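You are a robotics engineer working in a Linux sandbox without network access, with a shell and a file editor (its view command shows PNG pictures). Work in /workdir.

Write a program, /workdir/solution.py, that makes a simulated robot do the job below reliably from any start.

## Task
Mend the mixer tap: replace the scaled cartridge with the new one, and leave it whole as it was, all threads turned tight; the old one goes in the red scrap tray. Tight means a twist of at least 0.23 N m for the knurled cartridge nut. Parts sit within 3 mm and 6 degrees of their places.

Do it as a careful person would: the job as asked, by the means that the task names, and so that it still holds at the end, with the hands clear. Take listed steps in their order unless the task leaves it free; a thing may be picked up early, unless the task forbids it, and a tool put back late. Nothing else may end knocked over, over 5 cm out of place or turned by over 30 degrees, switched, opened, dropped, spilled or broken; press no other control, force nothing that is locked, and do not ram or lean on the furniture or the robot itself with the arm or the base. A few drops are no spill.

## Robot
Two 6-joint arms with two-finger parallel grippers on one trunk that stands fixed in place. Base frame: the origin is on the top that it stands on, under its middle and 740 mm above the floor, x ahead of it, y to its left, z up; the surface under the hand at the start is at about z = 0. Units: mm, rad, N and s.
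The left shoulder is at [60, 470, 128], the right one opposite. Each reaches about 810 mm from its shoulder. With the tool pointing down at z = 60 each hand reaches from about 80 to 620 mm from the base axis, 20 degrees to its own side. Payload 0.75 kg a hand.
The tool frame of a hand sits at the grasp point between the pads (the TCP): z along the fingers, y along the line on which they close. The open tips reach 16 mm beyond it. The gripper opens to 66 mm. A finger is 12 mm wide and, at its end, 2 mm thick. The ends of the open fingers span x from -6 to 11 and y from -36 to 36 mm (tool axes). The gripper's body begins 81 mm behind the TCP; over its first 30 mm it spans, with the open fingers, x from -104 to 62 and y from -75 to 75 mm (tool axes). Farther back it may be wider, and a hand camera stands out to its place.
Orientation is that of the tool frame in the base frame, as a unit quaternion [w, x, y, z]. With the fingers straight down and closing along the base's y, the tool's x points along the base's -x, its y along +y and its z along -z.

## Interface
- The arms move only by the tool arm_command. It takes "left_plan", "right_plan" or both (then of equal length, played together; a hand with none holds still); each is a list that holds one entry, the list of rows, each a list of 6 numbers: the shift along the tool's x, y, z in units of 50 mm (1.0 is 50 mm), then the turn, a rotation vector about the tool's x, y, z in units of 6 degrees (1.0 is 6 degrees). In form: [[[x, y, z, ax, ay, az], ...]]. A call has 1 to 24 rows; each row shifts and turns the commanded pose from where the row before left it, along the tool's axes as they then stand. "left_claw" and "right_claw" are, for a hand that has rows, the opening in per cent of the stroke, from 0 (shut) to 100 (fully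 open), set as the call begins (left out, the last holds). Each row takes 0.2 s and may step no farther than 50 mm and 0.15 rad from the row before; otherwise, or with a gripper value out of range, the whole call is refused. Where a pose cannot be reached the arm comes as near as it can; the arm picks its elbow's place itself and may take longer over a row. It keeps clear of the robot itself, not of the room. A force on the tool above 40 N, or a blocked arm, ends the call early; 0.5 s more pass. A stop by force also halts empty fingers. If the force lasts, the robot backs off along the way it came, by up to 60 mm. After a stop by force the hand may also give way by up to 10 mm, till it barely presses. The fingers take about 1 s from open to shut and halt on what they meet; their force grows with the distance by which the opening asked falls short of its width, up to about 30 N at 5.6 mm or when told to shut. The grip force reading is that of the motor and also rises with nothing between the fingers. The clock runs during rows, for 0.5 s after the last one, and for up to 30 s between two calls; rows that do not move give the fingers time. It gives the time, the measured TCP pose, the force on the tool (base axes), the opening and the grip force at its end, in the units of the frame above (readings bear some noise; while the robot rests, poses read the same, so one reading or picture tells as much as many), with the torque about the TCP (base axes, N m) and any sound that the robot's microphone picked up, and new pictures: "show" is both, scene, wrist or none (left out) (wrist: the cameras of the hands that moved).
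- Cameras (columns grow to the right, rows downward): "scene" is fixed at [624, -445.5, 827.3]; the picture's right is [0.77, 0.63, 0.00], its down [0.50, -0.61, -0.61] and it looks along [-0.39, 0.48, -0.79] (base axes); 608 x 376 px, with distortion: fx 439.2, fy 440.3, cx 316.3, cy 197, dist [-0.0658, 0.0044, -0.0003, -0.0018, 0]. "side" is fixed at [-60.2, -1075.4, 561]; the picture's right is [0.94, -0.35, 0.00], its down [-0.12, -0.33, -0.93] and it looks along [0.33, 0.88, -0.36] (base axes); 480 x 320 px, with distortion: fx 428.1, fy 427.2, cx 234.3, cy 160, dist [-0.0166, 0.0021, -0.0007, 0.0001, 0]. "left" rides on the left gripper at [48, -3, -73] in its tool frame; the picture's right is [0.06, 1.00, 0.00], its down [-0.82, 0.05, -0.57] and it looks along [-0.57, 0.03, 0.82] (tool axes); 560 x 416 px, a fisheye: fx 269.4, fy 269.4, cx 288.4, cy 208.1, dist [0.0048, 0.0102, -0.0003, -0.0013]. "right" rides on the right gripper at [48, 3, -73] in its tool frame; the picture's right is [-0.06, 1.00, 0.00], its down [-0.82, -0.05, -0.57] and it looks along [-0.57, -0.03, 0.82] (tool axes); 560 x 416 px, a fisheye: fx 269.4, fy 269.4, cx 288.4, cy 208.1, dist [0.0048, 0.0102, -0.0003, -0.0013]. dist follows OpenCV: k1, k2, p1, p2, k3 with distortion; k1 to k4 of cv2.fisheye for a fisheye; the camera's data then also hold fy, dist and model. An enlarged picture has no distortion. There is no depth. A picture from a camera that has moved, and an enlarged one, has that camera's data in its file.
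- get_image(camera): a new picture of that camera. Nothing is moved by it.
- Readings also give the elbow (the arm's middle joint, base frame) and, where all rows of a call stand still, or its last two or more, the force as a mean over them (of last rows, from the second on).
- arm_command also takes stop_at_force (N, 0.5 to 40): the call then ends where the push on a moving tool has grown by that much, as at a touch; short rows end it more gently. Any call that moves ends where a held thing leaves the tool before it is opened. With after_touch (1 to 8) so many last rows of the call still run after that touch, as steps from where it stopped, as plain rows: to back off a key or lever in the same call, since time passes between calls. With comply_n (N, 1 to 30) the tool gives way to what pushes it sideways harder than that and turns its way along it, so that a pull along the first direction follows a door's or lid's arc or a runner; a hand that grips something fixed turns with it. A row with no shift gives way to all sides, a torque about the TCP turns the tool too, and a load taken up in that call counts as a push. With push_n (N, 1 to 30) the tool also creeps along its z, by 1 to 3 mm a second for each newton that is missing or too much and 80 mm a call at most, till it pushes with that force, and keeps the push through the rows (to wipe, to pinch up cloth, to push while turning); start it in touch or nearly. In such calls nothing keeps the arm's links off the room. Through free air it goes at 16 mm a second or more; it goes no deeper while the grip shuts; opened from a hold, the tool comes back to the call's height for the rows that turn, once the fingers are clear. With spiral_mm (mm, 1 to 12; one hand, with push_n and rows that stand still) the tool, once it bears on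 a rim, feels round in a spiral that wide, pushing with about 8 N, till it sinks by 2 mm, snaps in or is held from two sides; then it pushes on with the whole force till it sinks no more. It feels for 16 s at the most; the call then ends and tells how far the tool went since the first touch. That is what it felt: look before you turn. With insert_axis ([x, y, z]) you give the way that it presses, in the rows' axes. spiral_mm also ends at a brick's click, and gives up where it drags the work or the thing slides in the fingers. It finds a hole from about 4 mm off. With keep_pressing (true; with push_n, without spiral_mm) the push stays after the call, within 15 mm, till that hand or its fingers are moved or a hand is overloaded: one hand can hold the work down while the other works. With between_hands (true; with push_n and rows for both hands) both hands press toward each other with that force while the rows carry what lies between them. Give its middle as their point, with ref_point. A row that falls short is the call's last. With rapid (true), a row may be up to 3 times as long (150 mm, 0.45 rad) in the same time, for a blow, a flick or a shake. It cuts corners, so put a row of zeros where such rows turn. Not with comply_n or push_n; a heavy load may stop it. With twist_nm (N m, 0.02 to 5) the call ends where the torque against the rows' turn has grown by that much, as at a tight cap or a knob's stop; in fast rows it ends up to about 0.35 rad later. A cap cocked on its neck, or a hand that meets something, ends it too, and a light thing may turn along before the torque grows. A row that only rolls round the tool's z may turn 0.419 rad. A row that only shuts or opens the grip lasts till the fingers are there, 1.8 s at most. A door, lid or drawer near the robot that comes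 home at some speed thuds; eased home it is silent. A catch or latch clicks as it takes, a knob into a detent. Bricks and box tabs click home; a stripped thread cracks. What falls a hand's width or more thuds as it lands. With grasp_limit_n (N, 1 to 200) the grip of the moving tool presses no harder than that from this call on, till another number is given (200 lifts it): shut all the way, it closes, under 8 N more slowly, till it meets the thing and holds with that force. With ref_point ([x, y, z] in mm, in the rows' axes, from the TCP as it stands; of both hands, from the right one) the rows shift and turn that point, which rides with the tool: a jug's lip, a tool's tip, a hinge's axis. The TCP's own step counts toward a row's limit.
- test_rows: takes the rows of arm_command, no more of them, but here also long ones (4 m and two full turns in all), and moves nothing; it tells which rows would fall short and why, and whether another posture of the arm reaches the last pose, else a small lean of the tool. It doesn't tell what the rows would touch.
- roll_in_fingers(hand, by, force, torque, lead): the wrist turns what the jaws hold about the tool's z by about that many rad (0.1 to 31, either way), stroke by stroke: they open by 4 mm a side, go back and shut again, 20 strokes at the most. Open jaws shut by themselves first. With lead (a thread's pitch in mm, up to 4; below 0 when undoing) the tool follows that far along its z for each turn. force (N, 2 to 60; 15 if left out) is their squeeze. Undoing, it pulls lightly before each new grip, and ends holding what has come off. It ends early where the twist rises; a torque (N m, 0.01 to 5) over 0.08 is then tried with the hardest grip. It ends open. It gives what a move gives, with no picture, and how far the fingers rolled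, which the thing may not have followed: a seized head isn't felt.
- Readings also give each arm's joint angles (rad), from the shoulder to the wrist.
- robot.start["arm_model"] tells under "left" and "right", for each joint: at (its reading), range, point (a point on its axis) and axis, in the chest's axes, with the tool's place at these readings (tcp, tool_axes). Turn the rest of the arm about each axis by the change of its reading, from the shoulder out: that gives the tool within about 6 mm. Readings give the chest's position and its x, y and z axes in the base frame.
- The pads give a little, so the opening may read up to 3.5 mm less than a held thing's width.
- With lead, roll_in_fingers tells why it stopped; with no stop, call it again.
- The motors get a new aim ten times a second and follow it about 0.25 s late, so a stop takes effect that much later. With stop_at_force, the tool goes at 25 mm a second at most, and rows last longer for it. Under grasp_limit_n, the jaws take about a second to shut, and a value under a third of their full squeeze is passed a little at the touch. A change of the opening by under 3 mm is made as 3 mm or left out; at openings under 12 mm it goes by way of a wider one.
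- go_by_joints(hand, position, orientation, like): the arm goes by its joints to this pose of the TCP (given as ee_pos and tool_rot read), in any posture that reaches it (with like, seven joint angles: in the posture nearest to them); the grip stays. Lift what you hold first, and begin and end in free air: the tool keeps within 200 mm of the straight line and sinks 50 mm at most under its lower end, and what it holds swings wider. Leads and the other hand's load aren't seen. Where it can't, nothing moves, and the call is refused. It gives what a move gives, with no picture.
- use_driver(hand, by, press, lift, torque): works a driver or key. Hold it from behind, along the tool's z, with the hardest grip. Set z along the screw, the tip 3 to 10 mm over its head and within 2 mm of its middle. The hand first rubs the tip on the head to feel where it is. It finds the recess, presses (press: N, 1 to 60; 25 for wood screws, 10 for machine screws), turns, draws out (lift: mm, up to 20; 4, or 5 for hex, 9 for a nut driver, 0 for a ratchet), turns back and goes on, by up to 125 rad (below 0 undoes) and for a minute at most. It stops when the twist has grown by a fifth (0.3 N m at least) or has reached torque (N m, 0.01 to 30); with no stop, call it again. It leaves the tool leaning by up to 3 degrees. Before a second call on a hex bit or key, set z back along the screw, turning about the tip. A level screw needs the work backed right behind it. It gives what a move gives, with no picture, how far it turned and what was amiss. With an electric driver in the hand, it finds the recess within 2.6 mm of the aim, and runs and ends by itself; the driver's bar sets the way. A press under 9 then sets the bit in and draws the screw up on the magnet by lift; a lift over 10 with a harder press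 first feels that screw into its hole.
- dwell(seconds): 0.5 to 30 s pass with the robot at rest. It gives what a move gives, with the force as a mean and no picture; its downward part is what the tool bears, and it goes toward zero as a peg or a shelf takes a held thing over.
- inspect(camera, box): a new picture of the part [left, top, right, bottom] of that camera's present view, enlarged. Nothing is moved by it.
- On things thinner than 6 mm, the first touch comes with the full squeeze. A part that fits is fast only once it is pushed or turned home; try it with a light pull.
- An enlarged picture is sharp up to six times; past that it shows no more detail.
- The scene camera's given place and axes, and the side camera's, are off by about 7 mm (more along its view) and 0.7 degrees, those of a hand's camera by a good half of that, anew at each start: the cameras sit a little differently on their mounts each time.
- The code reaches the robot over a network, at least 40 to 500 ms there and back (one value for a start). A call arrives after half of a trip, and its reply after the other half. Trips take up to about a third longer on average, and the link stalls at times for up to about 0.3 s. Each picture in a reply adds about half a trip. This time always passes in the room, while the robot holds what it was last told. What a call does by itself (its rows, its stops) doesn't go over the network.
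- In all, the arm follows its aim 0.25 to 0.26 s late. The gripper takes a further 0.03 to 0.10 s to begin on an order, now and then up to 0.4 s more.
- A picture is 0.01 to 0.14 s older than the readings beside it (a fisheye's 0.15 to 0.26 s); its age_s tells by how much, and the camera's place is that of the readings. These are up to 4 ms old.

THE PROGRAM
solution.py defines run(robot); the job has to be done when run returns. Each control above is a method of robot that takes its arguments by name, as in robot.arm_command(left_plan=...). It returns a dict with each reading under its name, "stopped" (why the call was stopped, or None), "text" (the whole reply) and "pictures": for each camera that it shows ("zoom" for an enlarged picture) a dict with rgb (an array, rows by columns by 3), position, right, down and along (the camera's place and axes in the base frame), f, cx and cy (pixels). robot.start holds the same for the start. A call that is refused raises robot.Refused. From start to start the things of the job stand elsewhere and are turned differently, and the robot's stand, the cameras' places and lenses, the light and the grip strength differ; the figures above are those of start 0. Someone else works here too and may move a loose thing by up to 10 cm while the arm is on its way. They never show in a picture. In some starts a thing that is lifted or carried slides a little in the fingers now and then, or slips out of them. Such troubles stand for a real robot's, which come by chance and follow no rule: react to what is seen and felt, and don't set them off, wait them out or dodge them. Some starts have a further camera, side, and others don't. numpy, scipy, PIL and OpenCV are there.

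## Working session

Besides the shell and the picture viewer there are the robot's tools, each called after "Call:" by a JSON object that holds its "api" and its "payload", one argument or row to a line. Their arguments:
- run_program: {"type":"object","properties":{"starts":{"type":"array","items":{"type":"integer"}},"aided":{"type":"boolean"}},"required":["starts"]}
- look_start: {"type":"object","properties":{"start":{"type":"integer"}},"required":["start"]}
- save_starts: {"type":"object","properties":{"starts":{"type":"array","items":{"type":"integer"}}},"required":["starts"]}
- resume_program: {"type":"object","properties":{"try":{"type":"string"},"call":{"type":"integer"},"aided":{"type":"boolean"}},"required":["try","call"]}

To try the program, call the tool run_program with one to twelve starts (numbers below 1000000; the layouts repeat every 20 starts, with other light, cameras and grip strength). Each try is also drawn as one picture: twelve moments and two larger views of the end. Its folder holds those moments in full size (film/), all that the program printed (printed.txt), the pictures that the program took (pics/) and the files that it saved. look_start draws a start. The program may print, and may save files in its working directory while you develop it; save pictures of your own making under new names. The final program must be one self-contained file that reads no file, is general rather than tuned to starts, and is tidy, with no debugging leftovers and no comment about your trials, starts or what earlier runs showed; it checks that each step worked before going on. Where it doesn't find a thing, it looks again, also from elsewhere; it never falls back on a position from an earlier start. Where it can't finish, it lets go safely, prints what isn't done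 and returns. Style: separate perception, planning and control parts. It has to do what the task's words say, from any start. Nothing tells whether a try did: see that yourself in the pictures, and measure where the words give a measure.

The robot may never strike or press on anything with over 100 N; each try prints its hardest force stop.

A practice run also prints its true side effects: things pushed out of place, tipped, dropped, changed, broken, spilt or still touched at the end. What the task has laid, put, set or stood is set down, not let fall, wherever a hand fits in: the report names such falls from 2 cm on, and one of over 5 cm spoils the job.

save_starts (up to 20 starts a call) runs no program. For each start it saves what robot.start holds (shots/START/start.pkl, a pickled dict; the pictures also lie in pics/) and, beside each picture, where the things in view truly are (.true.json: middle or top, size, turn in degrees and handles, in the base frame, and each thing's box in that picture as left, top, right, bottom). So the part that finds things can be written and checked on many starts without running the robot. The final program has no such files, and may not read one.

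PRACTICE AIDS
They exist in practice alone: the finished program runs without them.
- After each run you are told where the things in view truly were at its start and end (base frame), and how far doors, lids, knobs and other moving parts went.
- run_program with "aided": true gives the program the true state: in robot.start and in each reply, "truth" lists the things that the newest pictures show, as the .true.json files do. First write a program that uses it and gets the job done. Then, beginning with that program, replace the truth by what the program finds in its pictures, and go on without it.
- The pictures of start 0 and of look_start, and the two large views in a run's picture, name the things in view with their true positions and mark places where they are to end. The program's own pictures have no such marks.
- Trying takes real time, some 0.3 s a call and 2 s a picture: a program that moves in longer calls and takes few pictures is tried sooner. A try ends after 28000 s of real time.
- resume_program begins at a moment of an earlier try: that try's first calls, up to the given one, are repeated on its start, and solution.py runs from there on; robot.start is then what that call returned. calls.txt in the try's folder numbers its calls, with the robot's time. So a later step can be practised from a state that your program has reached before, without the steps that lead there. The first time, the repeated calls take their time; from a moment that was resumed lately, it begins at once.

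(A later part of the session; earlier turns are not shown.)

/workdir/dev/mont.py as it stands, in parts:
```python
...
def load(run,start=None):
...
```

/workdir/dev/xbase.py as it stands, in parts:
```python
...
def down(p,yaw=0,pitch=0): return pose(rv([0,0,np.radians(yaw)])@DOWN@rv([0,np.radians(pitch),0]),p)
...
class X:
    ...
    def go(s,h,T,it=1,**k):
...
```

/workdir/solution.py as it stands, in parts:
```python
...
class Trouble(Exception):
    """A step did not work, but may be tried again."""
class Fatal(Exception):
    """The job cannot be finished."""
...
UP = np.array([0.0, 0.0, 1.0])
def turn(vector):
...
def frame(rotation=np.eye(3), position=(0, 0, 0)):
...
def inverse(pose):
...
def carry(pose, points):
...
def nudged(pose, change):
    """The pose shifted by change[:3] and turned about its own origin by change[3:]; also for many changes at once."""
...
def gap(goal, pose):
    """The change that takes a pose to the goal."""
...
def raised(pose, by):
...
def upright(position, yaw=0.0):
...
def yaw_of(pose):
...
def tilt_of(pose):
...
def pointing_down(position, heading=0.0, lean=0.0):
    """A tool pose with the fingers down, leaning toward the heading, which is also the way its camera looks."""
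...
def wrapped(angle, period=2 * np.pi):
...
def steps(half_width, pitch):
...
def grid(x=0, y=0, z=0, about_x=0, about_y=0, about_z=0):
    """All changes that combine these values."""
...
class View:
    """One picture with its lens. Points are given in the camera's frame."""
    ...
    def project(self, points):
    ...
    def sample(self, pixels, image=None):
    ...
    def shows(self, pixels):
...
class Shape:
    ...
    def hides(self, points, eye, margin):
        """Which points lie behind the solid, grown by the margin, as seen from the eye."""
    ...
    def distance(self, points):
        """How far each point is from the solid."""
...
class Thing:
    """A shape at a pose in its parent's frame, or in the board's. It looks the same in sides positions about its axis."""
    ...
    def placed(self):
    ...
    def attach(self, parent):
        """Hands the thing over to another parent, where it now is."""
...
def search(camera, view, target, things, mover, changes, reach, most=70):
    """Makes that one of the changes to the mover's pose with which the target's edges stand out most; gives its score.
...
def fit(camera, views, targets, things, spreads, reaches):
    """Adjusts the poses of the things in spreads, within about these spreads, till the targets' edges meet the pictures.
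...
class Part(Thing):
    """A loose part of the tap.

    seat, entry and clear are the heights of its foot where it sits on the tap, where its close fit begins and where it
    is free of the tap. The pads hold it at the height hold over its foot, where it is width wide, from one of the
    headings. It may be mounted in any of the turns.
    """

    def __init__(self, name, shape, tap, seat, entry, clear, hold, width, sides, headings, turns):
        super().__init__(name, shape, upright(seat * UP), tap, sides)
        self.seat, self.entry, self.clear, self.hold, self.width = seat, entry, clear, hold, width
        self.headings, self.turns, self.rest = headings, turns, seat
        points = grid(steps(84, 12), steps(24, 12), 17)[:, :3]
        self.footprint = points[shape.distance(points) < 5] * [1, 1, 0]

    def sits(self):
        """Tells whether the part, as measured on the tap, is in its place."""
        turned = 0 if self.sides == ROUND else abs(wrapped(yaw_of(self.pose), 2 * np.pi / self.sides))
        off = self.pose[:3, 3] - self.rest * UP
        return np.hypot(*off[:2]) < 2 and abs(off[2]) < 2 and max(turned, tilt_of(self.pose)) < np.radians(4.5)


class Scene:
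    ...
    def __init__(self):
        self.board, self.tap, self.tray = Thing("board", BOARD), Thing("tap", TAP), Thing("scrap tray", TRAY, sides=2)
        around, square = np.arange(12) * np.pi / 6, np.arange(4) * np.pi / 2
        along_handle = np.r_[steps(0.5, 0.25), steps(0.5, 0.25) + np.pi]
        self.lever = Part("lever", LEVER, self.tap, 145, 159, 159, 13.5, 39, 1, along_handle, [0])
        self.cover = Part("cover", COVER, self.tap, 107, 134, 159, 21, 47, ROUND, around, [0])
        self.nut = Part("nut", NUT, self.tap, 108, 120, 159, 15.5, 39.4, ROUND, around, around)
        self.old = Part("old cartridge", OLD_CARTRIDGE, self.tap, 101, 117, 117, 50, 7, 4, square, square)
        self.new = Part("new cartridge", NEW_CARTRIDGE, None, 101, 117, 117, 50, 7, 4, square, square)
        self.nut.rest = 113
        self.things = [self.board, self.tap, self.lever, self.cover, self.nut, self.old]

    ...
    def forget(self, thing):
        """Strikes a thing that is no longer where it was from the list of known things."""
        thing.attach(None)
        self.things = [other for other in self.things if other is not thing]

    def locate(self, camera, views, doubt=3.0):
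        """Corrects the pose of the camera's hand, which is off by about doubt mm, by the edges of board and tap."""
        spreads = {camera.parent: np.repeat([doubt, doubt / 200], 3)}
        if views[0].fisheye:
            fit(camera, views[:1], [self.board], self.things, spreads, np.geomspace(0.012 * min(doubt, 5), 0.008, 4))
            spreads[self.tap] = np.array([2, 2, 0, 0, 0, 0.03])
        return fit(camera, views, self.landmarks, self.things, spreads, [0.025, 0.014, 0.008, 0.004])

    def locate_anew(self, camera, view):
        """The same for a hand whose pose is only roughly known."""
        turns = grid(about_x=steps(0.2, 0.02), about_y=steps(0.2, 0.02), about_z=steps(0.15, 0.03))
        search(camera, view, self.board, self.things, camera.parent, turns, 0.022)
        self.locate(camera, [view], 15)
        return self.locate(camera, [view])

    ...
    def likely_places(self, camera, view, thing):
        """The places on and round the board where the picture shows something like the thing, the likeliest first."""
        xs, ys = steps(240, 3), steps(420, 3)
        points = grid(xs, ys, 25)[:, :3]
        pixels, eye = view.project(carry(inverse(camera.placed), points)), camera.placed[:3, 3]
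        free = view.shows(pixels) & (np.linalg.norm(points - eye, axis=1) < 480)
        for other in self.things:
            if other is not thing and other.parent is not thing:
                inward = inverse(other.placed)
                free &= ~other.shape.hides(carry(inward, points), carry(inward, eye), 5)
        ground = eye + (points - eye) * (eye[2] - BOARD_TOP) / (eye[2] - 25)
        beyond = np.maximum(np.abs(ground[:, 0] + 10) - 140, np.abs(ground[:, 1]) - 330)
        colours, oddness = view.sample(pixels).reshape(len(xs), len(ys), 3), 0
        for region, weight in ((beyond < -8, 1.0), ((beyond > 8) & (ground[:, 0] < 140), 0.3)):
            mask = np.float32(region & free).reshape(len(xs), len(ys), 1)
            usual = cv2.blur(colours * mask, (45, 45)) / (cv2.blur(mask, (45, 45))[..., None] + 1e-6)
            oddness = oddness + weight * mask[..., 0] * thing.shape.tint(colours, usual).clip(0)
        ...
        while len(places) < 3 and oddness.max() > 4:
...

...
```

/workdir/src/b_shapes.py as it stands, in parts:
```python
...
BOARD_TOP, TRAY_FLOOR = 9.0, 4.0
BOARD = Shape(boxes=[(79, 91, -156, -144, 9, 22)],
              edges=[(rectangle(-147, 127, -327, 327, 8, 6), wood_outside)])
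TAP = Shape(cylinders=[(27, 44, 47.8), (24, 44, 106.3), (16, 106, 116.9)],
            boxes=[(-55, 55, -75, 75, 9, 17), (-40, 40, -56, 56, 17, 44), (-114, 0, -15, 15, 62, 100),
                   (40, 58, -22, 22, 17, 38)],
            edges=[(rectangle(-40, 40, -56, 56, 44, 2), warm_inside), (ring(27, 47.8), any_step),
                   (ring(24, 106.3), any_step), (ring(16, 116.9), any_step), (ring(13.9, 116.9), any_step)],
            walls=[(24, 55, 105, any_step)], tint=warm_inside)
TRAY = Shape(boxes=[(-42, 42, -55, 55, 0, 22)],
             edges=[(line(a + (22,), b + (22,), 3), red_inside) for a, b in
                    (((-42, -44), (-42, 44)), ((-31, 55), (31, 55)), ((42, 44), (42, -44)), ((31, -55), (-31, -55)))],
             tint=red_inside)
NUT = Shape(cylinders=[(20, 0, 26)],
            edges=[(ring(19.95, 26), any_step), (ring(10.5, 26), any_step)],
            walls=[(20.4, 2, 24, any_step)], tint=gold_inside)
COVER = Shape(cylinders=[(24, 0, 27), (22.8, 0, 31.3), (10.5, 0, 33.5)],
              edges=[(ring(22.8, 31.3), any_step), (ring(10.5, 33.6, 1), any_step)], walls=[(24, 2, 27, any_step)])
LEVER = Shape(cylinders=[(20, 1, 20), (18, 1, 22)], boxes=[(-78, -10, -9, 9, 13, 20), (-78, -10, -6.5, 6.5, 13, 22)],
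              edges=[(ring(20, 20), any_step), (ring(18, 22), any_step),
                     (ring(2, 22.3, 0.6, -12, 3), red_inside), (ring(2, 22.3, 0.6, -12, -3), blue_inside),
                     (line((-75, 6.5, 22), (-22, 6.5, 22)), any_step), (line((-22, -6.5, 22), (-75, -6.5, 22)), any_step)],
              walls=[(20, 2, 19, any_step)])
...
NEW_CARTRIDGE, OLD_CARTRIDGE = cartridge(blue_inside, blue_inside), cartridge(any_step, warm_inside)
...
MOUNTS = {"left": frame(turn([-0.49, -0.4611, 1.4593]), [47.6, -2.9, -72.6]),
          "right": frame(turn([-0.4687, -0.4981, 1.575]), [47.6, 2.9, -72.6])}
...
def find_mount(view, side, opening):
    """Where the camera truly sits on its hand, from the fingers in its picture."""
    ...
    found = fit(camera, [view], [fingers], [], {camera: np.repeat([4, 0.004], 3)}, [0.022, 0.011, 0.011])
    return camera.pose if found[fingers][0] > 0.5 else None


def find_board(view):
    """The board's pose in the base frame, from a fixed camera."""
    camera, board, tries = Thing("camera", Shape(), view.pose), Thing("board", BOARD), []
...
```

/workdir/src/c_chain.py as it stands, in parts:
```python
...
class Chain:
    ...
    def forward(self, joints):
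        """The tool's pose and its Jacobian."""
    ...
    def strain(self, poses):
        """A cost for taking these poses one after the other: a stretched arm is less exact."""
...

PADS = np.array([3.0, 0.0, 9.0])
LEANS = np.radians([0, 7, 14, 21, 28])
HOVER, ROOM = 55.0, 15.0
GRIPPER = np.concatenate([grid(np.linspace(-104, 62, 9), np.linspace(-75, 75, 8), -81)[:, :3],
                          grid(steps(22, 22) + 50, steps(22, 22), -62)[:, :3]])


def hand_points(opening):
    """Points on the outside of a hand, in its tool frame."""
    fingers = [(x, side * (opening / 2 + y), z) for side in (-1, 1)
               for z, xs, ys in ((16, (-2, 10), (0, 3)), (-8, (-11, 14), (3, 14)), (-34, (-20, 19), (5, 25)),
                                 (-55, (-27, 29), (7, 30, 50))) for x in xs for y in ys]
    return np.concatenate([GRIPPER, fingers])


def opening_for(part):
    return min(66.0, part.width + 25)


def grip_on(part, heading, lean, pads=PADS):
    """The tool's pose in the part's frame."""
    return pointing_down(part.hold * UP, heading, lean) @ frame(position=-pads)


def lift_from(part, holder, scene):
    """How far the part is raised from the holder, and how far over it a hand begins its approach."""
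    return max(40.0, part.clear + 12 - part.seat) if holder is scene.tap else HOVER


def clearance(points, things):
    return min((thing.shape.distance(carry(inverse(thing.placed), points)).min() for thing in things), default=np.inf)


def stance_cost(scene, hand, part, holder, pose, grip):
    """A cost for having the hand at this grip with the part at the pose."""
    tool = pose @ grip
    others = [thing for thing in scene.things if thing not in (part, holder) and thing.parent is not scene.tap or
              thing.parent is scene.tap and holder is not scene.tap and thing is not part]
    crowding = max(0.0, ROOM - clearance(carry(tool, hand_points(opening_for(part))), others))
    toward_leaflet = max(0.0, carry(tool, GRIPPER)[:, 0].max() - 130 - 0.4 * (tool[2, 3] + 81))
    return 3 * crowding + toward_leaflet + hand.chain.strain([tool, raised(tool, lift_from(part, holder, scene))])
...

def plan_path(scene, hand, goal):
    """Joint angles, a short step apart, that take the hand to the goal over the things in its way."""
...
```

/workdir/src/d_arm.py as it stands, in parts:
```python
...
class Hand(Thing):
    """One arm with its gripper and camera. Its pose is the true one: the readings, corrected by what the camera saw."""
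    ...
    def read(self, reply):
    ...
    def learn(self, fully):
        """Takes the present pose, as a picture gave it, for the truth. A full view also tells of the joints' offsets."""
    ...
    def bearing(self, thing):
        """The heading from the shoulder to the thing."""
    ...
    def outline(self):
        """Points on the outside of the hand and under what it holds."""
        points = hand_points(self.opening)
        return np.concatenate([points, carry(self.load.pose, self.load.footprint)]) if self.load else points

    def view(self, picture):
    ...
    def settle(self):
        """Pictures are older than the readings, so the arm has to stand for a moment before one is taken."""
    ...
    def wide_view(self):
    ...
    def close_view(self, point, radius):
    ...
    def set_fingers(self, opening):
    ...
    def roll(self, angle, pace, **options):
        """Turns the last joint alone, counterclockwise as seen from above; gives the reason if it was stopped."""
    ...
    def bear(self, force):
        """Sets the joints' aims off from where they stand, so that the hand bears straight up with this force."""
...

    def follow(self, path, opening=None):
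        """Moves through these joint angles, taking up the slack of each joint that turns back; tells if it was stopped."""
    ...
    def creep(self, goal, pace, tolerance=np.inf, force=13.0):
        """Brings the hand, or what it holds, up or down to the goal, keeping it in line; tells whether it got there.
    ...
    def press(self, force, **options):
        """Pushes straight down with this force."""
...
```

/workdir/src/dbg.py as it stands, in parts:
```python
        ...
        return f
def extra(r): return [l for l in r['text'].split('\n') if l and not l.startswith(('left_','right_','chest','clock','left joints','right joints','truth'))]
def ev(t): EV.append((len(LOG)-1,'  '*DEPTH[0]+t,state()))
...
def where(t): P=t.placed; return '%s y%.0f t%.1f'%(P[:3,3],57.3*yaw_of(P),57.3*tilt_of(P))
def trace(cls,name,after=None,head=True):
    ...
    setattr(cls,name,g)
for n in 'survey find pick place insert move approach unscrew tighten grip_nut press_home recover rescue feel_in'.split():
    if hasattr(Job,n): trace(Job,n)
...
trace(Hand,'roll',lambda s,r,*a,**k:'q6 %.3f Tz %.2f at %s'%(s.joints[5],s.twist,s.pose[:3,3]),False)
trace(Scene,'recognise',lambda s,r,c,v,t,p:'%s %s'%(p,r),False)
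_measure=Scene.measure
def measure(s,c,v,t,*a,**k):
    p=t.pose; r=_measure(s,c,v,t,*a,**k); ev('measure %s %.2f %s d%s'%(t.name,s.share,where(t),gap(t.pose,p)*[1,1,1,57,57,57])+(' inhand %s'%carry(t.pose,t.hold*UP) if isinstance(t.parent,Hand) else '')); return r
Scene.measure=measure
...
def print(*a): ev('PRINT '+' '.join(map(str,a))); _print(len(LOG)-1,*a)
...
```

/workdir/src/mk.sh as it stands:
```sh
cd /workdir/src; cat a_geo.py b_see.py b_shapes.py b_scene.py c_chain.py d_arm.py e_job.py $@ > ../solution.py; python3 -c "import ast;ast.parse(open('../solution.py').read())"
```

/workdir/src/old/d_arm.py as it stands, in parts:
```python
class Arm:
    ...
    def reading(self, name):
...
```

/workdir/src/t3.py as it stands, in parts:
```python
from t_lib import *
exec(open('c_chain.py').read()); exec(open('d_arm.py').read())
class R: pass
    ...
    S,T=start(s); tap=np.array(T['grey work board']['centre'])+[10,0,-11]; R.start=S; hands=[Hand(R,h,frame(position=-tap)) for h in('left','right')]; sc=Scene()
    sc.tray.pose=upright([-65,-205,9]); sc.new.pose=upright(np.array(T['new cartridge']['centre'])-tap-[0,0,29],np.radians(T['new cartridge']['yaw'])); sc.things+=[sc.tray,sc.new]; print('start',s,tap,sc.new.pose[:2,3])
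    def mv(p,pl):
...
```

```bash
cd /workdir/src; cp -r /workdir/src /workdir/src_bak1; python3 - <<'E'
s=open('b_shapes.py').read()
s=s.replace("    return camera.pose if found[fingers][0] > 0.5 else None","    return camera.pose if found[fingers][0] > 0.5 else MOUNTS[side]")
s=s.replace('"""The board\'s pose in the base frame, from a fixed camera."""','"""The board\'s pose in the base frame, or None if the picture does not show it."""')
open('b_shapes.py','w').write(s)
E
cat > b_scene.py <<'E'


ROUND, FOUND = 360, 0.5
AROUND, SQUARE = np.arange(12) * np.pi / 6, np.arange(4) * np.pi / 2


class Part(Thing):
    """A loose part of the tap.

    seat, entry and clear are the heights of its foot where it sits on the tap, where its close fit begins and where it
    is free of the tap. The pads hold it at the height hold over its foot, where it is width wide, from one of the
    headings. It may be mounted in any of the turns.
    """

    def __init__(self, name, shape, seat, entry, clear, hold, width, sides, headings, turns):
        super().__init__(name, shape, sides=sides)
        self.seat, self.entry, self.clear, self.hold, self.width = seat, entry, clear, hold, width
        self.headings, self.turns, self.rest = headings, turns, seat
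        self.radius, self.height = shape.cylinders[0][0], max(solid[-1] for solid in [*shape.cylinders, *shape.boxes])
        points = grid(steps(84, 12), steps(24, 12), 17)[:, :3]
        self.footprint = points[shape.distance(points) < 5] * [1, 1, 0]
        self.lying = [frame(turn([0, np.pi / 2, 0]), [-self.height / 2, 0, self.radius])]
        self.inverted = [frame(turn([np.pi, 0, 0]), self.height * UP)] if self.height < 2 * self.radius else []

    @property
    def stands(self):
        return tilt_of(self.placed) < 0.7

    def sits(self):
        """Tells whether the part, as measured on the tap, is in its place. A short edge tells less surely of a turn."""
        turned = 0 if self.sides == ROUND else abs(wrapped(yaw_of(self.pose), 2 * np.pi / self.sides)) / np.sqrt(self.sides)
        off = self.pose[:3, 3] - self.rest * UP
        return np.hypot(*off[:2]) < 2.5 and abs(off[2]) < 2.5 and max(turned, tilt_of(self.pose)) < np.radians(4.5)


class Scene:
    """What is known of the things on the board. A thing is found when the share FOUND of its edges is met."""

    def __init__(self):
        self.board, self.tap, self.tray = Thing("board", BOARD), Thing("tap", TAP), Thing("scrap tray", TRAY, sides=2)
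        along_handle = np.r_[steps(0.5, 0.25), steps(0.5, 0.25) + np.pi]
        self.lever = Part("lever", LEVER, 145, 159, 159, 13.5, 39, 1, along_handle, [0])
        self.cover = Part("cover", COVER, 107, 134, 159, 21, 47, ROUND, AROUND, [0])
        self.nut = Part("nut", NUT, 108, 120, 159, 15.5, 39.4, ROUND, AROUND, AROUND)
        self.old = Part("old cartridge", OLD_CARTRIDGE, 101, 117, 117, 50, 7, 4, SQUARE, SQUARE)
        self.new = Part("new cartridge", NEW_CARTRIDGE, 101, 117, 117, 50, 7, 4, SQUARE, SQUARE)
        self.nut.rest = 113
        self.lever.lying = [self.lever.lying[0] @ upright((0, 0, 0), roll) for roll in (-1.72, 1.72)]
        self.things = [self.board, self.tap, self.lever, self.cover, self.nut, self.old]
        for part in self.things[2:]:
            part.parent, part.pose = self.tap, upright(part.seat * UP)

    @property
    def landmarks(self):
        return [self.board, self.tap] + [thing for thing in self.things if thing.parent is self.tap]

    def in_tray(self, point):
        return self.tray in self.things and (np.abs(carry(inverse(self.tray.pose), point)[:2]) < (42, 55)).all()

    def floor(self, point):
        on_board = -150 < point[0] < 130 and abs(point[1]) < 330
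        return BOARD_TOP * on_board + TRAY_FLOOR * self.in_tray(point)

    def forget(self, thing):
        """Strikes a thing that is no longer where it was from the list of known things."""
        thing.attach(None)
        self.things = [other for other in self.things if other is not thing]

    def locate(self, camera, views, doubt=3.0):
        """Corrects the pose of the camera's hand, which is off by about doubt mm, by the edges of board and tap."""
        spreads = {camera.parent: np.repeat([doubt, doubt / 200], 3)}
        if views[0].fisheye:
            fit(camera, views[:1], [self.board], self.things, spreads, np.geomspace(0.012 * min(doubt, 5), 0.008, 4))
            spreads[self.tap] = np.array([2, 2, 0, 0, 0, 0.03])
        return fit(camera, views, self.landmarks, self.things, spreads, [0.025, 0.014, 0.008, 0.004])

    def locate_anew(self, camera, view):
        """The same for a hand whose pose is only roughly known."""
        turns = grid(about_x=steps(0.2, 0.02), about_y=steps(0.2, 0.02), about_z=steps(0.15, 0.03))
        search(camera, view, self.board, self.things, camera.parent, turns, 0.022)
        self.locate(camera, [view], 15)
        return self.locate(camera, [view])

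    def follow_tap(self, camera, view):
        """Looks for a tap that has been shifted, first near by and then farther off."""
        before, mm = self.tap.pose, 1 / np.linalg.norm(self.tap.pose[:3, 3] + 60 * UP - camera.placed[:3, 3])
        for span, swing in ((20, 0.3), (110, 0.7)):
            self.sweep(camera, view, self.tap, [nudged(before, change) for change in grid(about_z=steps(swing, 0.1))], span, mm)
            if self.measure(camera, [view], self.tap, [2, 2, 0, 0, 0, 0.05]) >= FOUND + 0.1:
                return
            self.tap.pose = before

    def sweep(self, camera, view, thing, poses, span, mm):
        """Gives the thing that one of the poses, shifted by up to span, at which its edges stand out most."""
        tries, pitch = [], max(2, span / 36)
        for thing.pose in poses:
            shifts = grid(steps(span, pitch), steps(span, pitch))
            tries.append((search(camera, view, thing, self.things, thing, shifts, 0.75 * pitch * mm), thing.pose))
        thing.pose = max(tries, key=lambda entry: entry[0])[1]

    def measure(self, camera, views, thing, spread):
        """Fits the thing to the pictures, within about this spread, if it is there; gives the share of its edges met."""
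        spins = thing.sides == ROUND and abs(thing.pose[2, 2]) > 0.8
        hand, spread = camera.parent, np.multiply(spread, [1, 1, 1, 1, 1, not spins])
        before, mm = (hand.pose, thing.pose), 1 / np.linalg.norm(thing.placed[:3, 3] - camera.placed[:3, 3])
        search(camera, views[-1], thing, self.things, thing, grid(*(steps(2.5 * s, 1) for s in spread[:3])), 0.8 * mm, 140)
        search(camera, views[-1], thing, self.things, thing, grid(about_z=steps(2.5 * spread[5], 0.03)), 0.5 * mm, 400)
        targets = list(dict.fromkeys([thing] + self.landmarks))
        spreads = {hand: np.repeat([1, 0.004], 3), thing: spread}
        share, count = fit(camera, views, targets, self.things, spreads, np.array([2.5, 1.5, 1, 0.6, 0.5]) * mm)[thing]
        share *= min(1, count / 40)
        if share < FOUND:
            hand.pose, thing.pose = before
        return share

    def best_of(self, camera, views, thing, poses, spread):
        """Measures the thing starting from each of the poses and keeps the best result; tells whether it was found."""
        hand, tries = camera.parent, [(FOUND, camera.parent.pose, thing.pose)]
        for thing.pose in poses:
            hand.pose = tries[0][1]
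            tries.append((self.measure(camera, views, thing, spread), hand.pose, thing.pose))
        share, hand.pose, thing.pose = max(tries, key=lambda entry: entry[0])
        return share > FOUND

    def likely_places(self, camera, view, thing):
        """The places on and round the board where the picture shows something like the thing, the likeliest first."""
        xs, ys = steps(240, 3), steps(420, 3)
        points = grid(xs, ys, 25)[:, :3]
        pixels, eye = view.project(carry(inverse(camera.placed), points)), camera.placed[:3, 3]
        free = view.shows(pixels) & (np.linalg.norm(points - eye, axis=1) < 480)
        for other in self.things:
            if other is not self.tray:
                inward = inverse(other.placed)
                free &= ~other.shape.hides(carry(inward, points), carry(inward, eye), 5)
        ground = eye + (points - eye) * (eye[2] - BOARD_TOP) / (eye[2] - 25)
        beyond = np.maximum(np.abs(ground[:, 0] + 10) - 140, np.abs(ground[:, 1]) - 330)
        regions = [(beyond < -8, 1.0), ((beyond > 8) & (ground[:, 0] < 140), 0.3)]
        if self.tray in self.things:
            off_tray = (np.abs(carry(inverse(self.tray.pose), points)[:, :2]) - (42, 55)).max(1)
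            regions = [(region & (off_tray > 12), weight) for region, weight in regions] + [(off_tray < -4, 0.5)]
        colours, oddness = view.sample(pixels).reshape(len(xs), len(ys), 3), 0
        for region, weight in regions:
            mask = np.float32(region & free).reshape(len(xs), len(ys), 1)
            usual = cv2.blur(colours * mask, (45, 45)) / (cv2.blur(mask, (45, 45))[..., None] + 1e-6)
            oddness = oddness + weight * mask[..., 0] * thing.shape.tint(colours, usual).clip(0)
        oddness, places = cv2.GaussianBlur(oddness, (0, 0), 3).ravel(), []
        while len(places) < 3 and oddness.max() > 4:
            places.append(points[oddness.argmax()])
            oddness[np.linalg.norm(points - places[-1], axis=1) < 50] = 0
        return places

    def recognise(self, camera, view, thing, place):
        """Tells whether the thing is near the place, and if so takes note of how it stands or lies."""
        before, mm = thing.pose, 1 / np.linalg.norm(place - camera.placed[:3, 3])
        foot, poses = np.r_[place[:2], self.floor(place)], []
        self.things = self.things + [thing]
        stances = [np.eye(4)] + (thing.lying + thing.inverted if isinstance(thing, Part) else [])
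        for stance in stances:
            yaws = steps(np.pi / (thing.sides if abs(stance[2, 2]) > 0.8 else 1), 0.2)
            self.sweep(camera, view, thing, [upright(foot, yaw) @ stance for yaw in yaws], 70 if thing.sides <= 2 else 36, mm)
            poses.append(thing.pose)
        if self.best_of(camera, [view], thing, poses, [2, 2, 0, 0, 0, 0.15]):
            return True
        self.forget(thing)
        thing.pose = before
        return False
E
python3 - <<'E'
s=open('c_chain.py').read()
a=s.index("PADS = np.array"); b=s.index("def plan_path")
s=s[:a]+'''PADS = np.array([3.0, 0.0, 9.0])
LEANS, ALL_LEANS = np.radians([0, 7, 14, 21, 28]), np.radians(np.arange(-177, 180, 6))
HOVER, ROOM = 55.0, 15.0
GRIPPER = np.concatenate([grid(np.linspace(-104, 62, 9), np.linspace(-75, 75, 8), -81)[:, :3],
                          grid(steps(22, 22) + 50, steps(22, 22), -62)[:, :3],
                          grid(steps(45, 45), steps(45, 45), [-130, -175, -220])[:, :3]])


def hand_points(opening):
    """Points on the outside of a hand, in its tool frame."""
    fingers = [(x, side * (opening / 2 + y), z) for side in (-1, 1)
               for z, xs, ys in ((16, (-2, 10), (0, 3)), (-8, (-11, 14), (3, 14)), (-34, (-20, 19), (5, 25)),
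                                 (-55, (-27, 29), (7, 30, 50))) for x in xs for y in ys]
    return np.concatenate([GRIPPER, fingers])


def opening_for(part):
    return min(66.0, part.width + 25)


def grip_on(part, heading, lean, pads=PADS):
    """The tool's pose in the part's frame."""
    return pointing_down(part.hold * UP, heading, lean) @ frame(position=-pads)


def resting(part):
    """The part's pose, without a slight tilt, which is more likely a fault of measuring."""
    return upright(part.placed[:3, 3], yaw_of(part.placed)) if tilt_of(part.placed) < 0.12 else part.placed


def lift_from(part, holder, scene):
    """How far the part is raised from the holder, and how far over it a hand begins its approach."""
    return max(40.0, part.clear + 12 - part.seat) if holder is scene.tap else HOVER


def clearance(points, things):
    return min((thing.shape.distance(carry(inverse(thing.placed), points)).min() for thing in things), default=np.inf)


def stance_cost(scene, hand, part, holder, pose, grip):
    """A cost for having the hand at this grip with the part at the pose."""
    tool = pose @ grip
    body = carry(tool, GRIPPER)
    if tool[2, 2] > -0.5 or body[:, 2].min() < BOARD_TOP + 6:
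        return np.inf
    others = [thing for thing in scene.things if thing not in (part, holder) and thing.parent is not scene.tap or
              thing.parent is scene.tap and holder is not scene.tap and thing is not part]
    crowding = max(0.0, ROOM - clearance(carry(tool, hand_points(opening_for(part))), others))
    lowness = max(0.0, BOARD_TOP + 20 - body[:, 2].min())
    toward_leaflet = max(0.0, (body[:, 0] - 130 - 0.4 * body[:, 2]).max())
    return 3 * crowding + lowness + toward_leaflet + hand.chain.strain([tool, raised(tool, lift_from(part, holder, scene))])


def plan_place(scene, hand, part, grip, places):
    """The cheapest of the places, each a holder and a pose in its frame, for this grip; with its cost."""
    costs = [stance_cost(scene, hand, part, holder, holder.placed @ pose, grip) for holder, pose in places]
    return min(costs), places[int(np.argmin(costs))]


def plan_grip(scene, hands, part, places):
    """The hand and the grip with which the part is best taken from where it is to one of the places, if there is one."""
    pose, options = resting(part), []
    headings = part.headings if abs(pose[2, 2]) > 0.7 else (0, np.pi)
    for hand, lean, heading in itertools.product(hands, LEANS if part.stands else ALL_LEANS, headings):
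        grip = grip_on(part, heading, lean)
        cost = 12 * (np.pi - tilt_of(pose @ grip)) + hand.parked + stance_cost(scene, hand, part, part.parent, pose, grip)
        options.append((cost, hand, grip))
    best = (150.0, None)
    for cost, hand, grip in sorted(options, key=lambda option: option[0]):
        if cost < best[0]:
            best = min(best, (cost + plan_place(scene, hand, part, grip, places)[0], (hand, grip)), key=lambda b: b[0])
    return best[1]


def plan_spots(scene, hands, part, stances, room=65):
    """Free places on the board for the part in these stances, one for each hand that has a good one within easy reach."""
    others, options = [thing for thing in scene.things if thing is not part], []
    spots = grid(steps(100, 20), steps(300, 20), BOARD_TOP)[:, :3]
    costs = 0.02 * np.abs(spots[:, 1]) + (90 + room - np.linalg.norm(spots[:, :2] - scene.tap.pose[:2, 3], axis=1)).clip(0)
    for i, spot in enumerate(spots):
        points = part.footprint + spot
        beyond = np.maximum(np.abs(points[:, 0] + 15) - 110, np.abs(points[:, 1]) - 305).max()
        costs[i] += 2 * max(0, beyond) + 0.02 * max(0, room - clearance(points + 17 * UP, others)) ** 2
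    for hand in hands:
        reach = np.linalg.norm(spots[:, :2] - hand.chain.points[0, :2], axis=1)
        total = costs + 0.3 * (np.abs(reach - 370) - 110).clip(0)
        options.append((total.min(), spots[total.argmin()]))
    best = min(cost for cost, _ in options)
    return [(scene.board, upright(spot) @ stance) for cost, spot in options if cost < best + 20 for stance in stances]


def turned(stances, yaws=AROUND):
    return [upright((0, 0, 0), yaw) @ stance for stance in stances for yaw in yaws]


'''+s[b:]
open('c_chain.py','w').write(s)

s=open('d_arm.py').read()
s=s.replace('''        return np.concatenate([points, carry(self.load.pose, self.load.footprint)]) if self.load else points
''','''        if self.load:
            corners = [self.load.footprint + height * UP for height in (0, self.load.height)]
            points = np.concatenate([points, carry(self.load.pose, np.concatenate(corners))])
        return points
''').replace("and under what it holds","and round what it holds")
s=s.replace('''    def follow(self, path''','''    def tug(self, by):
        """One brisk pull straight up; the inertia of what the load is stuck on keeps that in its place."""
        jacobian = self.chain.forward(self.joints)[1]
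        give = jacobian @ (jacobian[2] / self.STIFFNESS)
        self.run([(by / give[2] * give.reshape(2, 3) @ self.pose[:3, :3]).ravel()], rapid=True)
        self.slack[:] = 0

    def follow(self, path''')
s+='''
'''
open('d_arm.py','w').write(s.rstrip()+'\n')
E
cat > e_job.py <<'E'


# ----------------------------------------------------------------------------------------------------------------------
# Control: the job
# ----------------------------------------------------------------------------------------------------------------------

STANDING = [3, 3, 0, 0, 0, 0.1]
MOUNTED = [1, 1, 2, 0.02, 0.02, 0.05]
THREADED = [0.3, 0.3, 1.5, 0, 0, 0]
HELD = [1.5, 0.5, 1.5, 0.01, 0.04, 0.02]
THREAD, STROKE, TIGHT = 19.0, 5.4, 0.40


class Job:
    """wound is the angle by which the nut is turned onto its thread, which is THREAD long."""

    def __init__(self, robot):
        self.robot, self.scene, self.hands = robot, Scene(), []
        self.wound, self.tugs = THREAD, 0

    # Looking

    def survey(self):
        """Finds the board, how the cameras sit on the hands, where the hands truly are, and the loose things."""
        pictures, scene = self.robot.start["pictures"], self.scene
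        boards = (find_board(View(pictures[name])) for name in ("scene", "side", "left", "right") if name in pictures)
        board = next((board for board in boards if board is not None), None)
        if board is None:
            raise Fatal("no camera shows the work board")
        self.hands = [Hand(self.robot, side, inverse(board)) for side in ("left", "right")]
        for hand in self.hands:
            hand.camera.pose = find_mount(hand.lens, hand.side, hand.opening)
            scene.locate_anew(hand.camera, hand.view(pictures[hand.side]))
            hand.learn(True)
        self.find(scene.tray)
        self.find(scene.new)

    def look(self, hand, focus=None, wide=True):
        """Takes pictures, an enlarged one if there is a thing to focus on, and corrects the hand's pose by them."""
        hand.settle()
        scene, views = self.scene, [hand.wide_view()] if wide else []
        if focus:
            views.append(hand.close_view(carry(focus.placed, 20 * UP), 100 if focus is scene.tray else 70))
        found = scene.locate(hand.camera, views, 3 if wide else 1.5)
        if wide and found[scene.board][0] < 0.6:
            found = scene.locate_anew(hand.camera, views[0])
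        share, count = found[scene.tap]
        if wide and share < 0.45 and count > 100 * share:
            scene.follow_tap(hand.camera, views[0])
        hand.learn(wide and found[scene.board][1] > 60)
        return views

    def sees(self, hand, thing, spread, wide=False):
        """Measures the thing anew; tells whether it is about where it was thought to be."""
        share = self.scene.measure(hand.camera, self.look(hand, thing, wide), thing, spread)
        hand.learn(False)
        return share >= FOUND or not wide and self.sees(hand, thing, spread, True)

    def check_load(self, hand, wide=False):
        """Measures how the load sits in the fingers, also if it has slid or swung in them."""
        part = hand.load
        if not self.sees(hand, part, HELD if part.sides != 4 else HELD[:5] + [0], wide):
            swings = [frame(turn([0, angle, 0]), PADS) @ frame(position=-PADS) @ part.pose for angle in steps(0.5, 0.125)]
            if not self.scene.best_of(hand.camera, self.look(hand, part), part, swings, [4, 0.5, 4, 0.01, 0.06, 0]):
                raise Trouble(f"the {part.name} has shifted in the fingers")
            hand.learn(False)

    def seek(self, hand, thing):
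        view = self.look(hand)[0]
        return any(self.scene.recognise(hand.camera, hand.close_view(place, 75 if thing.sides > 2 else 120), thing, place)
                   for place in self.scene.likely_places(hand.camera, view, thing))

    def seek_on_tap(self, hand, part):
        """Tells whether the part lies on the tap, straight or askew."""
        scene, before = self.scene, part.pose
        self.travel(hand, pointing_down(carry(scene.tap.pose, 215 * UP), hand.bearing(scene.tap), 0.35))
        part.attach(scene.tap)
        part.pose = upright((part.seat + part.entry) / 2 * UP, yaw_of(part.pose))
        scene.things.append(part)
        poses = [nudged(part.pose, tilt) for tilt in grid(about_x=steps(0.2, 0.2), about_y=steps(0.2, 0.2))]
        if scene.best_of(hand.camera, self.look(hand, part), part, poses, [2, 2, 6, 0.08, 0.08, 0.2]):
            return True
        scene.forget(part)
        part.pose = before
        return False

    def find(self, thing):
        """Searches for a thing whose place is not known, first from where the hands are and then from elsewhere."""
        scene = self.scene
        if thing in scene.things:
            return
        hands = sorted(self.hands, key=lambda hand: hand.parked)
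        near_tap = thing.pose[2, 3] > 60 and np.hypot(*gap(thing.pose, scene.tap.pose)[:2]) < 30
        if near_tap and self.seek_on_tap(hands[0], thing):
            return
        if any(self.seek(hand, thing) for hand in hands if not hand.parked):
            return
        for x, y, heading in ((-70, 130, 0), (-70, 260, 0), (0, 130, np.pi), (0, 260, np.pi)):
            for hand in hands:
                side = np.sign(hand.chain.points[0, 1])
                self.travel(hand, pointing_down([x, side * y, 200], heading - 0.6 * side))
                if self.seek(hand, thing):
                    return
        raise Fatal(f"the {thing.name} is nowhere to be seen")

    # Moving

    def nearer_hand(self):
        return min(self.hands, key=lambda hand: np.linalg.norm((hand.chain.points[0] - self.scene.tap.pose[:3, 3])[:2]))

    def park(self, hand):
        if not hand.parked:
            shoulder = hand.chain.points[0]
            goal = pointing_down([shoulder[0] + 220, shoulder[1] - 50 * np.sign(shoulder[1]), 240])
            hand.follow(plan_path(self.scene, hand, goal))
            hand.parked = True

    def travel(self, hand, goal, opening=None):
        for other in self.hands:
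            if other is not hand:
                self.park(other)
        hand.parked = False
        stopped = hand.follow(plan_path(self.scene, hand, goal), opening)
        if stopped:
            raise Trouble(f"the {hand.name} was stopped on its way: {stopped}")

    def back_off(self, hand):
        """Raises the hand till its fingers, and what they hold, are clear of what stands around."""
        others, rise = [thing for thing in self.scene.things if thing is not hand.load], max(0, 80 - hand.pose[2, 3])
        while rise < 120 and clearance(carry(raised(hand.pose, rise), hand.outline()), others) < 20:
            rise += 5
        if rise:
            hand.creep(raised((hand.load or hand).placed, rise), 12)

    # Handling parts

    def approach(self, hand, part, grip):
        """Brings the open fingers round the part."""
        planned, spread = resting(part) @ grip, MOUNTED if part.parent is self.scene.tap else STANDING
        self.travel(hand, raised(planned, lift_from(part, part.parent, self.scene)), opening_for(part))
        for wide, height, pace, tolerance in ((True, 18, 20, 3), (False, 0, 6, 1.0)):
            if not self.sees(hand, part, spread, wide):
                self.scene.forget(part)
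                raise Trouble(f"the {part.name} is not where it was")
            goal = resting(part) @ grip
            if np.abs(gap(goal, planned) / np.repeat([12, 0.4], 3)).max() > 1:
                raise Trouble(f"the {part.name} has moved")
            if not hand.creep(raised(goal, height), pace, tolerance):
                raise Trouble(f"the fingers were held up on their way round the {part.name}")

    def pick(self, part, places):
        """Takes the part with a grip that suits one of the places, and lifts it clear; gives the hand."""
        scene, plan = self.scene, plan_grip(self.scene, self.hands, part, places)
        if plan is None:
            scene.forget(part)
            raise Trouble(f"no hand can take the {part.name} from where it is")
        hand, grip = plan
        self.approach(hand, part, grip)
        hand.set_fingers(0)
        if abs(hand.opening - part.width) > 2:
            raise Trouble(f"the fingers did not close squarely on the {part.name}")
        holder, start = part.parent, part.placed
        part.attach(hand)
        hand.load, hand.heard = part, ""
        if part.sides == 4:  # the pads turn a square stem square to themselves
            part.pose = frame(grip[:3, :3].T, carry(part.pose, part.hold * UP) * [1, 0, 1] - part.hold * grip[2, :3])
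        if holder is scene.tap and not self.loosen(hand, start):
            hand.creep(start, 6)
            self.let_go(hand, holder)
            raise Trouble(f"the {part.name} does not come free")
        if not hand.creep(raised(start, lift_from(part, holder, scene)), 10 if holder is scene.tap else 30):
            raise Trouble(f"the {part.name} was held up as it was lifted")
        return hand

    def loosen(self, hand, start):
        """Starts the load off the tap; tells whether it comes. A lever that is snapped on needs a tug."""
        if hand.load is not self.scene.lever:
            return hand.creep(raised(start, 6), 4)
        hand.bear(6)
        if hand.load.placed[2, 3] > start[2, 3] + 4:
            return True
        self.tugs += 1
        hand.tug(min(25 + 25 * self.tugs, 120))
        return "pop" in hand.heard or self.tugs > 2

    def let_go(self, hand, holder):
        part, hand.load = hand.load, None
        part.attach(holder if holder is self.scene.tap else None)
        hand.set_fingers(opening_for(part))

    def bring_over(self, hand, places):
        """Carries the load to above the best of the places; gives that place."""
        scene, part = self.scene, hand.load
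        holder, pose = plan_place(scene, hand, part, inverse(part.pose), places)[1]
        self.travel(hand, raised(holder.placed @ pose, lift_from(part, holder, scene)) @ inverse(part.pose))
        return holder, pose

    def set_down(self, hand, holder, pose):
        """Lowers the load to its place, lets it go and takes the hand away."""
        lift = lift_from(hand.load, holder, self.scene)
        if holder is self.scene.tap:
            self.insert(hand, pose)
        else:
            hand.creep(raised(holder.placed @ pose, 14), 25)
            hand.creep(raised(holder.placed @ pose, -0.5), 6)
        self.let_go(hand, holder)
        hand.creep(raised(hand.pose, 18), 9)
        hand.creep(raised(hand.pose, lift - 18), 40)

    def insert(self, hand, pose):
        """Lowers the held part onto the tap, feeling for the way in if it meets a rim."""
        part, tap = hand.load, self.scene.tap

        def goal(height):
            return tap.placed @ raised(pose, height - part.seat)

        for again in (False, True):
            hand.creep(goal(part.entry + 10), 8)
            self.check_load(hand, again)
            hand.creep(goal(part.entry + 3), 3, 0.6)
            if not hand.creep(goal(part.rest + 0.5), 3) and part.placed[2, 3] > part.rest + 2.5:
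                hand.press(6, spiral_mm=3)
            if part.placed[2, 3] < part.rest + 3.5:
                return
        raise Trouble(f"the {part.name} does not go into its place")

    def move(self, part, places):
        """Takes the part to the best of the places, each a holder and a pose in its frame, and sees that it is there."""
        scene, hand = self.scene, self.pick(part, places)
        holder, pose = self.bring_over(hand, places)
        if holder is scene.tray and not self.sees(hand, holder, STANDING, wide=True):
            scene.forget(holder)
            self.find(holder)
            holder, pose = self.bring_over(hand, places)
            self.sees(hand, holder, STANDING, wide=True)
        self.check_load(hand, wide=holder is not scene.tray)
        self.set_down(hand, holder, pose)
        if not self.sees(hand, part, MOUNTED if holder is scene.tap else STANDING):
            scene.forget(part)
            raise Trouble(f"the {part.name} is not where it was put")

    def stand_up(self, part):
        """Sets a part that has fallen over upright again, by way of its side if that cannot be done in one go."""
        self.find(part)
        for _ in range(3):
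            if part.stands:
                return
            upright_spots, lying_spots = (plan_spots(self.scene, self.hands, part, turned(stances), 110)
                                          for stances in ([np.eye(4)], part.lying))
            self.move(part, upright_spots if plan_grip(self.scene, self.hands, part, upright_spots) else lying_spots)
        if not part.stands:
            raise Trouble(f"the {part.name} still lies on its side")

    # Turning the nut

    def over_nut(self):
        """Brings the nearer hand over the nut, with its fingers straight down."""
        scene, hand = self.scene, self.nearer_hand()
        self.travel(hand, pointing_down(carry(scene.tap.pose, 200 * UP), hand.bearing(scene.tap), 0.2), 66)
        self.sees(hand, scene.nut, THREADED, wide=True)
        self.travel(hand, pointing_down(carry(scene.tap.pose, 160 * UP), hand.bearing(scene.tap)))
        return hand

    def grip_nut(self, hand, wrist, offset):
        """Grips the nut anew with the last joint at this angle, the nut's axis offset mm from that of the joint."""
        nut = self.scene.nut
        if hand.opening < 50:
            hand.set_fingers(54)
        hand.roll(wrist - hand.wrist, 0.4)
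        nut.pose = upright(np.interp(self.wound, [0, THREAD], [nut.rest, nut.seat]) * UP)
        if not self.sees(hand, nut, THREADED, wide=True):
            raise Trouble("the nut is not to be seen on the tap")
        heading = yaw_of(hand.pose @ inverse(pointing_down((0, 0, 0))))
        hand.creep(upright(nut.placed[:3, 3]) @ grip_on(nut, heading, 0, np.array([offset, 0, PADS[2]])), 6, 0.6)
        hand.set_fingers(0)
        if abs(hand.opening - nut.width) > 2:
            raise Trouble("the fingers did not close on the nut")

    def turn_nut(self, hand, angle, pace, **options):
        before = hand.wrist
        stopped = hand.roll(angle, pace, **options)
        self.wound -= hand.wrist - before
        return stopped

    def leave_nut(self, hand):
        hand.set_fingers(66)
        hand.roll(-hand.wrist, 0.4)
        hand.creep(raised(hand.pose, 25), 15)

    def unscrew(self):
        hand = self.over_nut()
        if self.wound > THREAD - 0.3:
            self.grip_nut(hand, -0.2, PADS[0])
            self.turn_nut(hand, 0.4, 0.05)
        for _ in range(max(1, int(np.ceil((self.wound + 2) / STROKE)))):
            self.grip_nut(hand, -STROKE / 2, 0.5)
            self.turn_nut(hand, STROKE, 0.25)
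        self.leave_nut(hand)
        self.scene.nut.pose = upright(self.scene.nut.rest * UP)

    def run_down(self, hand):
        """Turns the nut on till it meets resistance, slowly near the end of its thread."""
        for _ in range(6):
            self.grip_nut(hand, STROKE / 2, 0.5)
            brisk = np.clip(THREAD - 1.3 - self.wound, 0, STROKE)
            if self.turn_nut(hand, -brisk, 0.12, twist_nm=0.15) or self.turn_nut(hand, brisk - STROKE, 0.03, twist_nm=0.12):
                return
        raise Trouble("the nut does not take on its thread")

    # The steps

    def take_off(self, part):
        scene = self.scene
        self.find(part)
        if part.parent is scene.tap:
            if part is scene.nut:
                self.unscrew()
            self.move(part, plan_spots(scene, self.hands, part, turned([np.eye(4)], part.turns)))

    def scrap(self):
        scene = self.scene
        self.find(scene.tray)
        self.find(scene.old)
        if not scene.in_tray(carry(scene.old.placed, 20 * UP)):
            stances = turned([np.eye(4)] if scene.old.stands else scene.old.lying)
            self.move(scene.old, [(scene.tray, raised(stance, TRAY_FLOOR)) for stance in stances])

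    def put_on(self, part):
        self.stand_up(part)
        self.move(part, [(self.scene.tap, upright(part.seat * UP, yaw)) for yaw in part.turns])
        if not part.sits():
            raise Trouble(f"the {part.name} does not sit in its place")
        part.pose = upright(part.rest * UP, yaw_of(part.pose))
        if part is self.scene.nut:
            self.wound = 0.0

    def tighten(self):
        """Tightens the nut till the wrist reads TIGHT, which leaves room for the friction in that reading."""
        hand, nut, twists = self.over_nut(), self.scene.nut, [0.0]
        self.run_down(hand)
        self.grip_nut(hand, 0.3, PADS[0])
        while len(twists) < 24 and np.mean(twists[-2:]) < TIGHT - 0.02 * sum(twist > 0.3 for twist in twists):
            self.turn_nut(hand, -0.025, 0.025)
            twists.append(hand.twist)
        self.leave_nut(hand)
        if max(twists) < 0.3:
            raise Trouble("the nut is not tight yet")
        if not self.sees(hand, nut, THREADED) or nut.pose[2, 3] > nut.seat + 2:
            self.unscrew()
            self.put_on(nut)
            raise Trouble("the nut had jammed above its seat")
        nut.pose = upright(nut.seat * UP)

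    def press_home(self):
        """Presses on the lever's hub with the fingertips till it snaps onto the stem."""
        scene, lever, hand = self.scene, self.scene.lever, self.nearer_hand()

        def over_hub(height, lean):
            hub, tips = carry(scene.tap.pose, (lever.seat + lever.height + height) * UP), [9 if lean else 4, 0, 16.5]
            return pointing_down(hub, hand.bearing(scene.tap), lean) @ frame(position=np.negative(tips))

        def snapped():
            return any("snap" in each.heard for each in self.hands)

        if lever.parent is not scene.tap or not lever.sits():
            self.put_on(lever)
        if snapped():
            return
        lean = min(np.radians([0, 4, 8]), key=lambda lean: hand.chain.strain([over_hub(8, lean)]) + 60 * lean)
        self.travel(hand, over_hub(25, 2 * lean), 66)
        self.sees(hand, lever, MOUNTED, wide=True)
        hand.set_fingers(14)
        hand.creep(over_hub(3, lean), 8, 1.0)
        for force in range(6, 30, 2):
            if hand.bear(-force) or snapped():
                break
        hand.bear(0)
        hand.creep(over_hub(25, 2 * lean), 15)
        hand.set_fingers(66)
        if not self.sees(hand, lever, MOUNTED):
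            scene.forget(lever)
        if not snapped():
            raise Trouble("the lever has not snapped home")

    # The course of the job

    def recover(self):
        """Brings the hands into free air, and sets down on the board what they still hold."""
        for hand in self.hands:
            if hand.load and hand.opening < hand.load.width - 4:
                self.scene.forget(hand.load)
                hand.load = None
            if not hand.parked:
                if not hand.load:
                    hand.set_fingers(min(66, hand.opening + 25))
                self.back_off(hand)
        for hand in self.hands:
            if hand.load:
                part = hand.load
                stances = turned([np.eye(4)] + part.lying * (not part.stands))
                self.set_down(hand, *self.bring_over(hand, plan_spots(self.scene, [hand], part, stances)))
                self.scene.forget(part)

    def attempt(self, step, *arguments):
        for again in range(6):
            try:
                if again:
                    self.recover()
                return step(*arguments)
            except Trouble as trouble:
                print("Trouble:", trouble)
        raise Fatal("too many tries")

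    def withdraw(self):
        self.recover()
        for hand in self.hands:
            self.park(hand)

    def run(self):
        scene = self.scene
        plan = [("looking round", self.survey),
                ("taking the lever off", self.take_off, scene.lever),
                ("taking the cover off", self.take_off, scene.cover),
                ("taking the nut off", self.take_off, scene.nut),
                ("scrapping the old cartridge", self.scrap),
                ("fitting the new cartridge", self.put_on, scene.new),
                ("putting the nut on", self.put_on, scene.nut),
                ("tightening the nut", self.tighten),
                ("putting the cover on", self.put_on, scene.cover),
                ("putting the lever on", self.put_on, scene.lever),
                ("pressing the lever home", self.press_home)]
        try:
            while plan:
                self.attempt(*plan[0][1:])
                plan.pop(0)
            print("The tap is mended.")
        except Fatal as reason:
            print(f"Giving up: {reason}. Not done:", ", ".join(step[0] for step in plan))
        try:
            self.attempt(self.withdraw)
        except Fatal:
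            print("The hands could not be withdrawn.")


def run(robot):
    Job(robot).run()
E
python3 - <<'E'
s=open('dbg.py').read()
s=s.replace("'survey find pick place insert move approach unscrew tighten grip_nut press_home recover rescue feel_in'","'survey pick insert move approach unscrew tighten grip_nut press_home recover stand_up seek seek_on_tap'")
s=s.replace("(t.name,s.share,","(t.name,r,")
s=s.replace("trace(Scene,'recognise'","trace(Hand,'bear',lambda s,r,*a:'%s F%.0f'%(s.pose[:3,3],s.push),False)\ntrace(Hand,'tug',lambda s,r,*a:'%s'%(s.pose[:3,3]),False)\ntrace(Scene,'follow_tap',lambda s,r,*a:where(s.tap))\ntrace(Scene,'recognise'")
s=s.replace("not l.startswith(('left_'","not l.startswith(('stops so far','left_'")
open('dbg.py','w').write(s)
E
sh mk.sh dbg.py; python3 -m pyflakes ../solution.py 2>/dev/null | head; grep -h "stops so far" ../runs/025_start0/trace.txt | head -2; cat t3.py
```

```text
from t_lib import *
exec(open('c_chain.py').read()); exec(open('d_arm.py').read())
class R: pass
for s in (0,8,11,13,16,17):
    S,T=start(s); tap=np.array(T['grey work board']['centre'])+[10,0,-11]; R.start=S; hands=[Hand(R,h,frame(position=-tap)) for h in('left','right')]; sc=Scene()
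    sc.tray.pose=upright([-65,-205,9]); sc.new.pose=upright(np.array(T['new cartridge']['centre'])-tap-[0,0,29],np.radians(T['new cartridge']['yaw'])); sc.things+=[sc.tray,sc.new]; print('start',s,tap,sc.new.pose[:2,3])
    def mv(p,pl):
        t=time.time(); h,g=plan_grip(sc,hands,p,pl); c,(ho,po)=plan_place(sc,h,p,g,pl); T0=p.placed@g; T1=ho.placed@po@g; hd=lambda T:round(57.3*yaw_of(T@inverse(pointing_down((0,0,0)))))
        print('  ',p.name,h.side,'lean',round(57.3*np.arccos(-g[2,2])),'head',hd(T0),hd(T1),'to',(ho.placed@po)[:3,3],'cost %.1f %.1f'%(stance_cost(sc,h,p,p.parent,p.placed,g),c),'%.1fs'%(time.time()-t))
        p.parent,p.pose=(ho,po) if ho is sc.tap else (None,ho.placed@po)
        for x in hands: x.parked=x is not h
    for p in(sc.lever,sc.cover,sc.nut): mv(p,plan_spots(sc,hands,p))
    mv(sc.old,[(sc.tray,upright(4*UP,t)) for t in np.arange(12)*np.pi/6])
    for p in(sc.new,sc.nut,sc.cover,sc.lever): mv(p,[(sc.tap,upright(p.seat*UP,t)) for t in p.turns])
```

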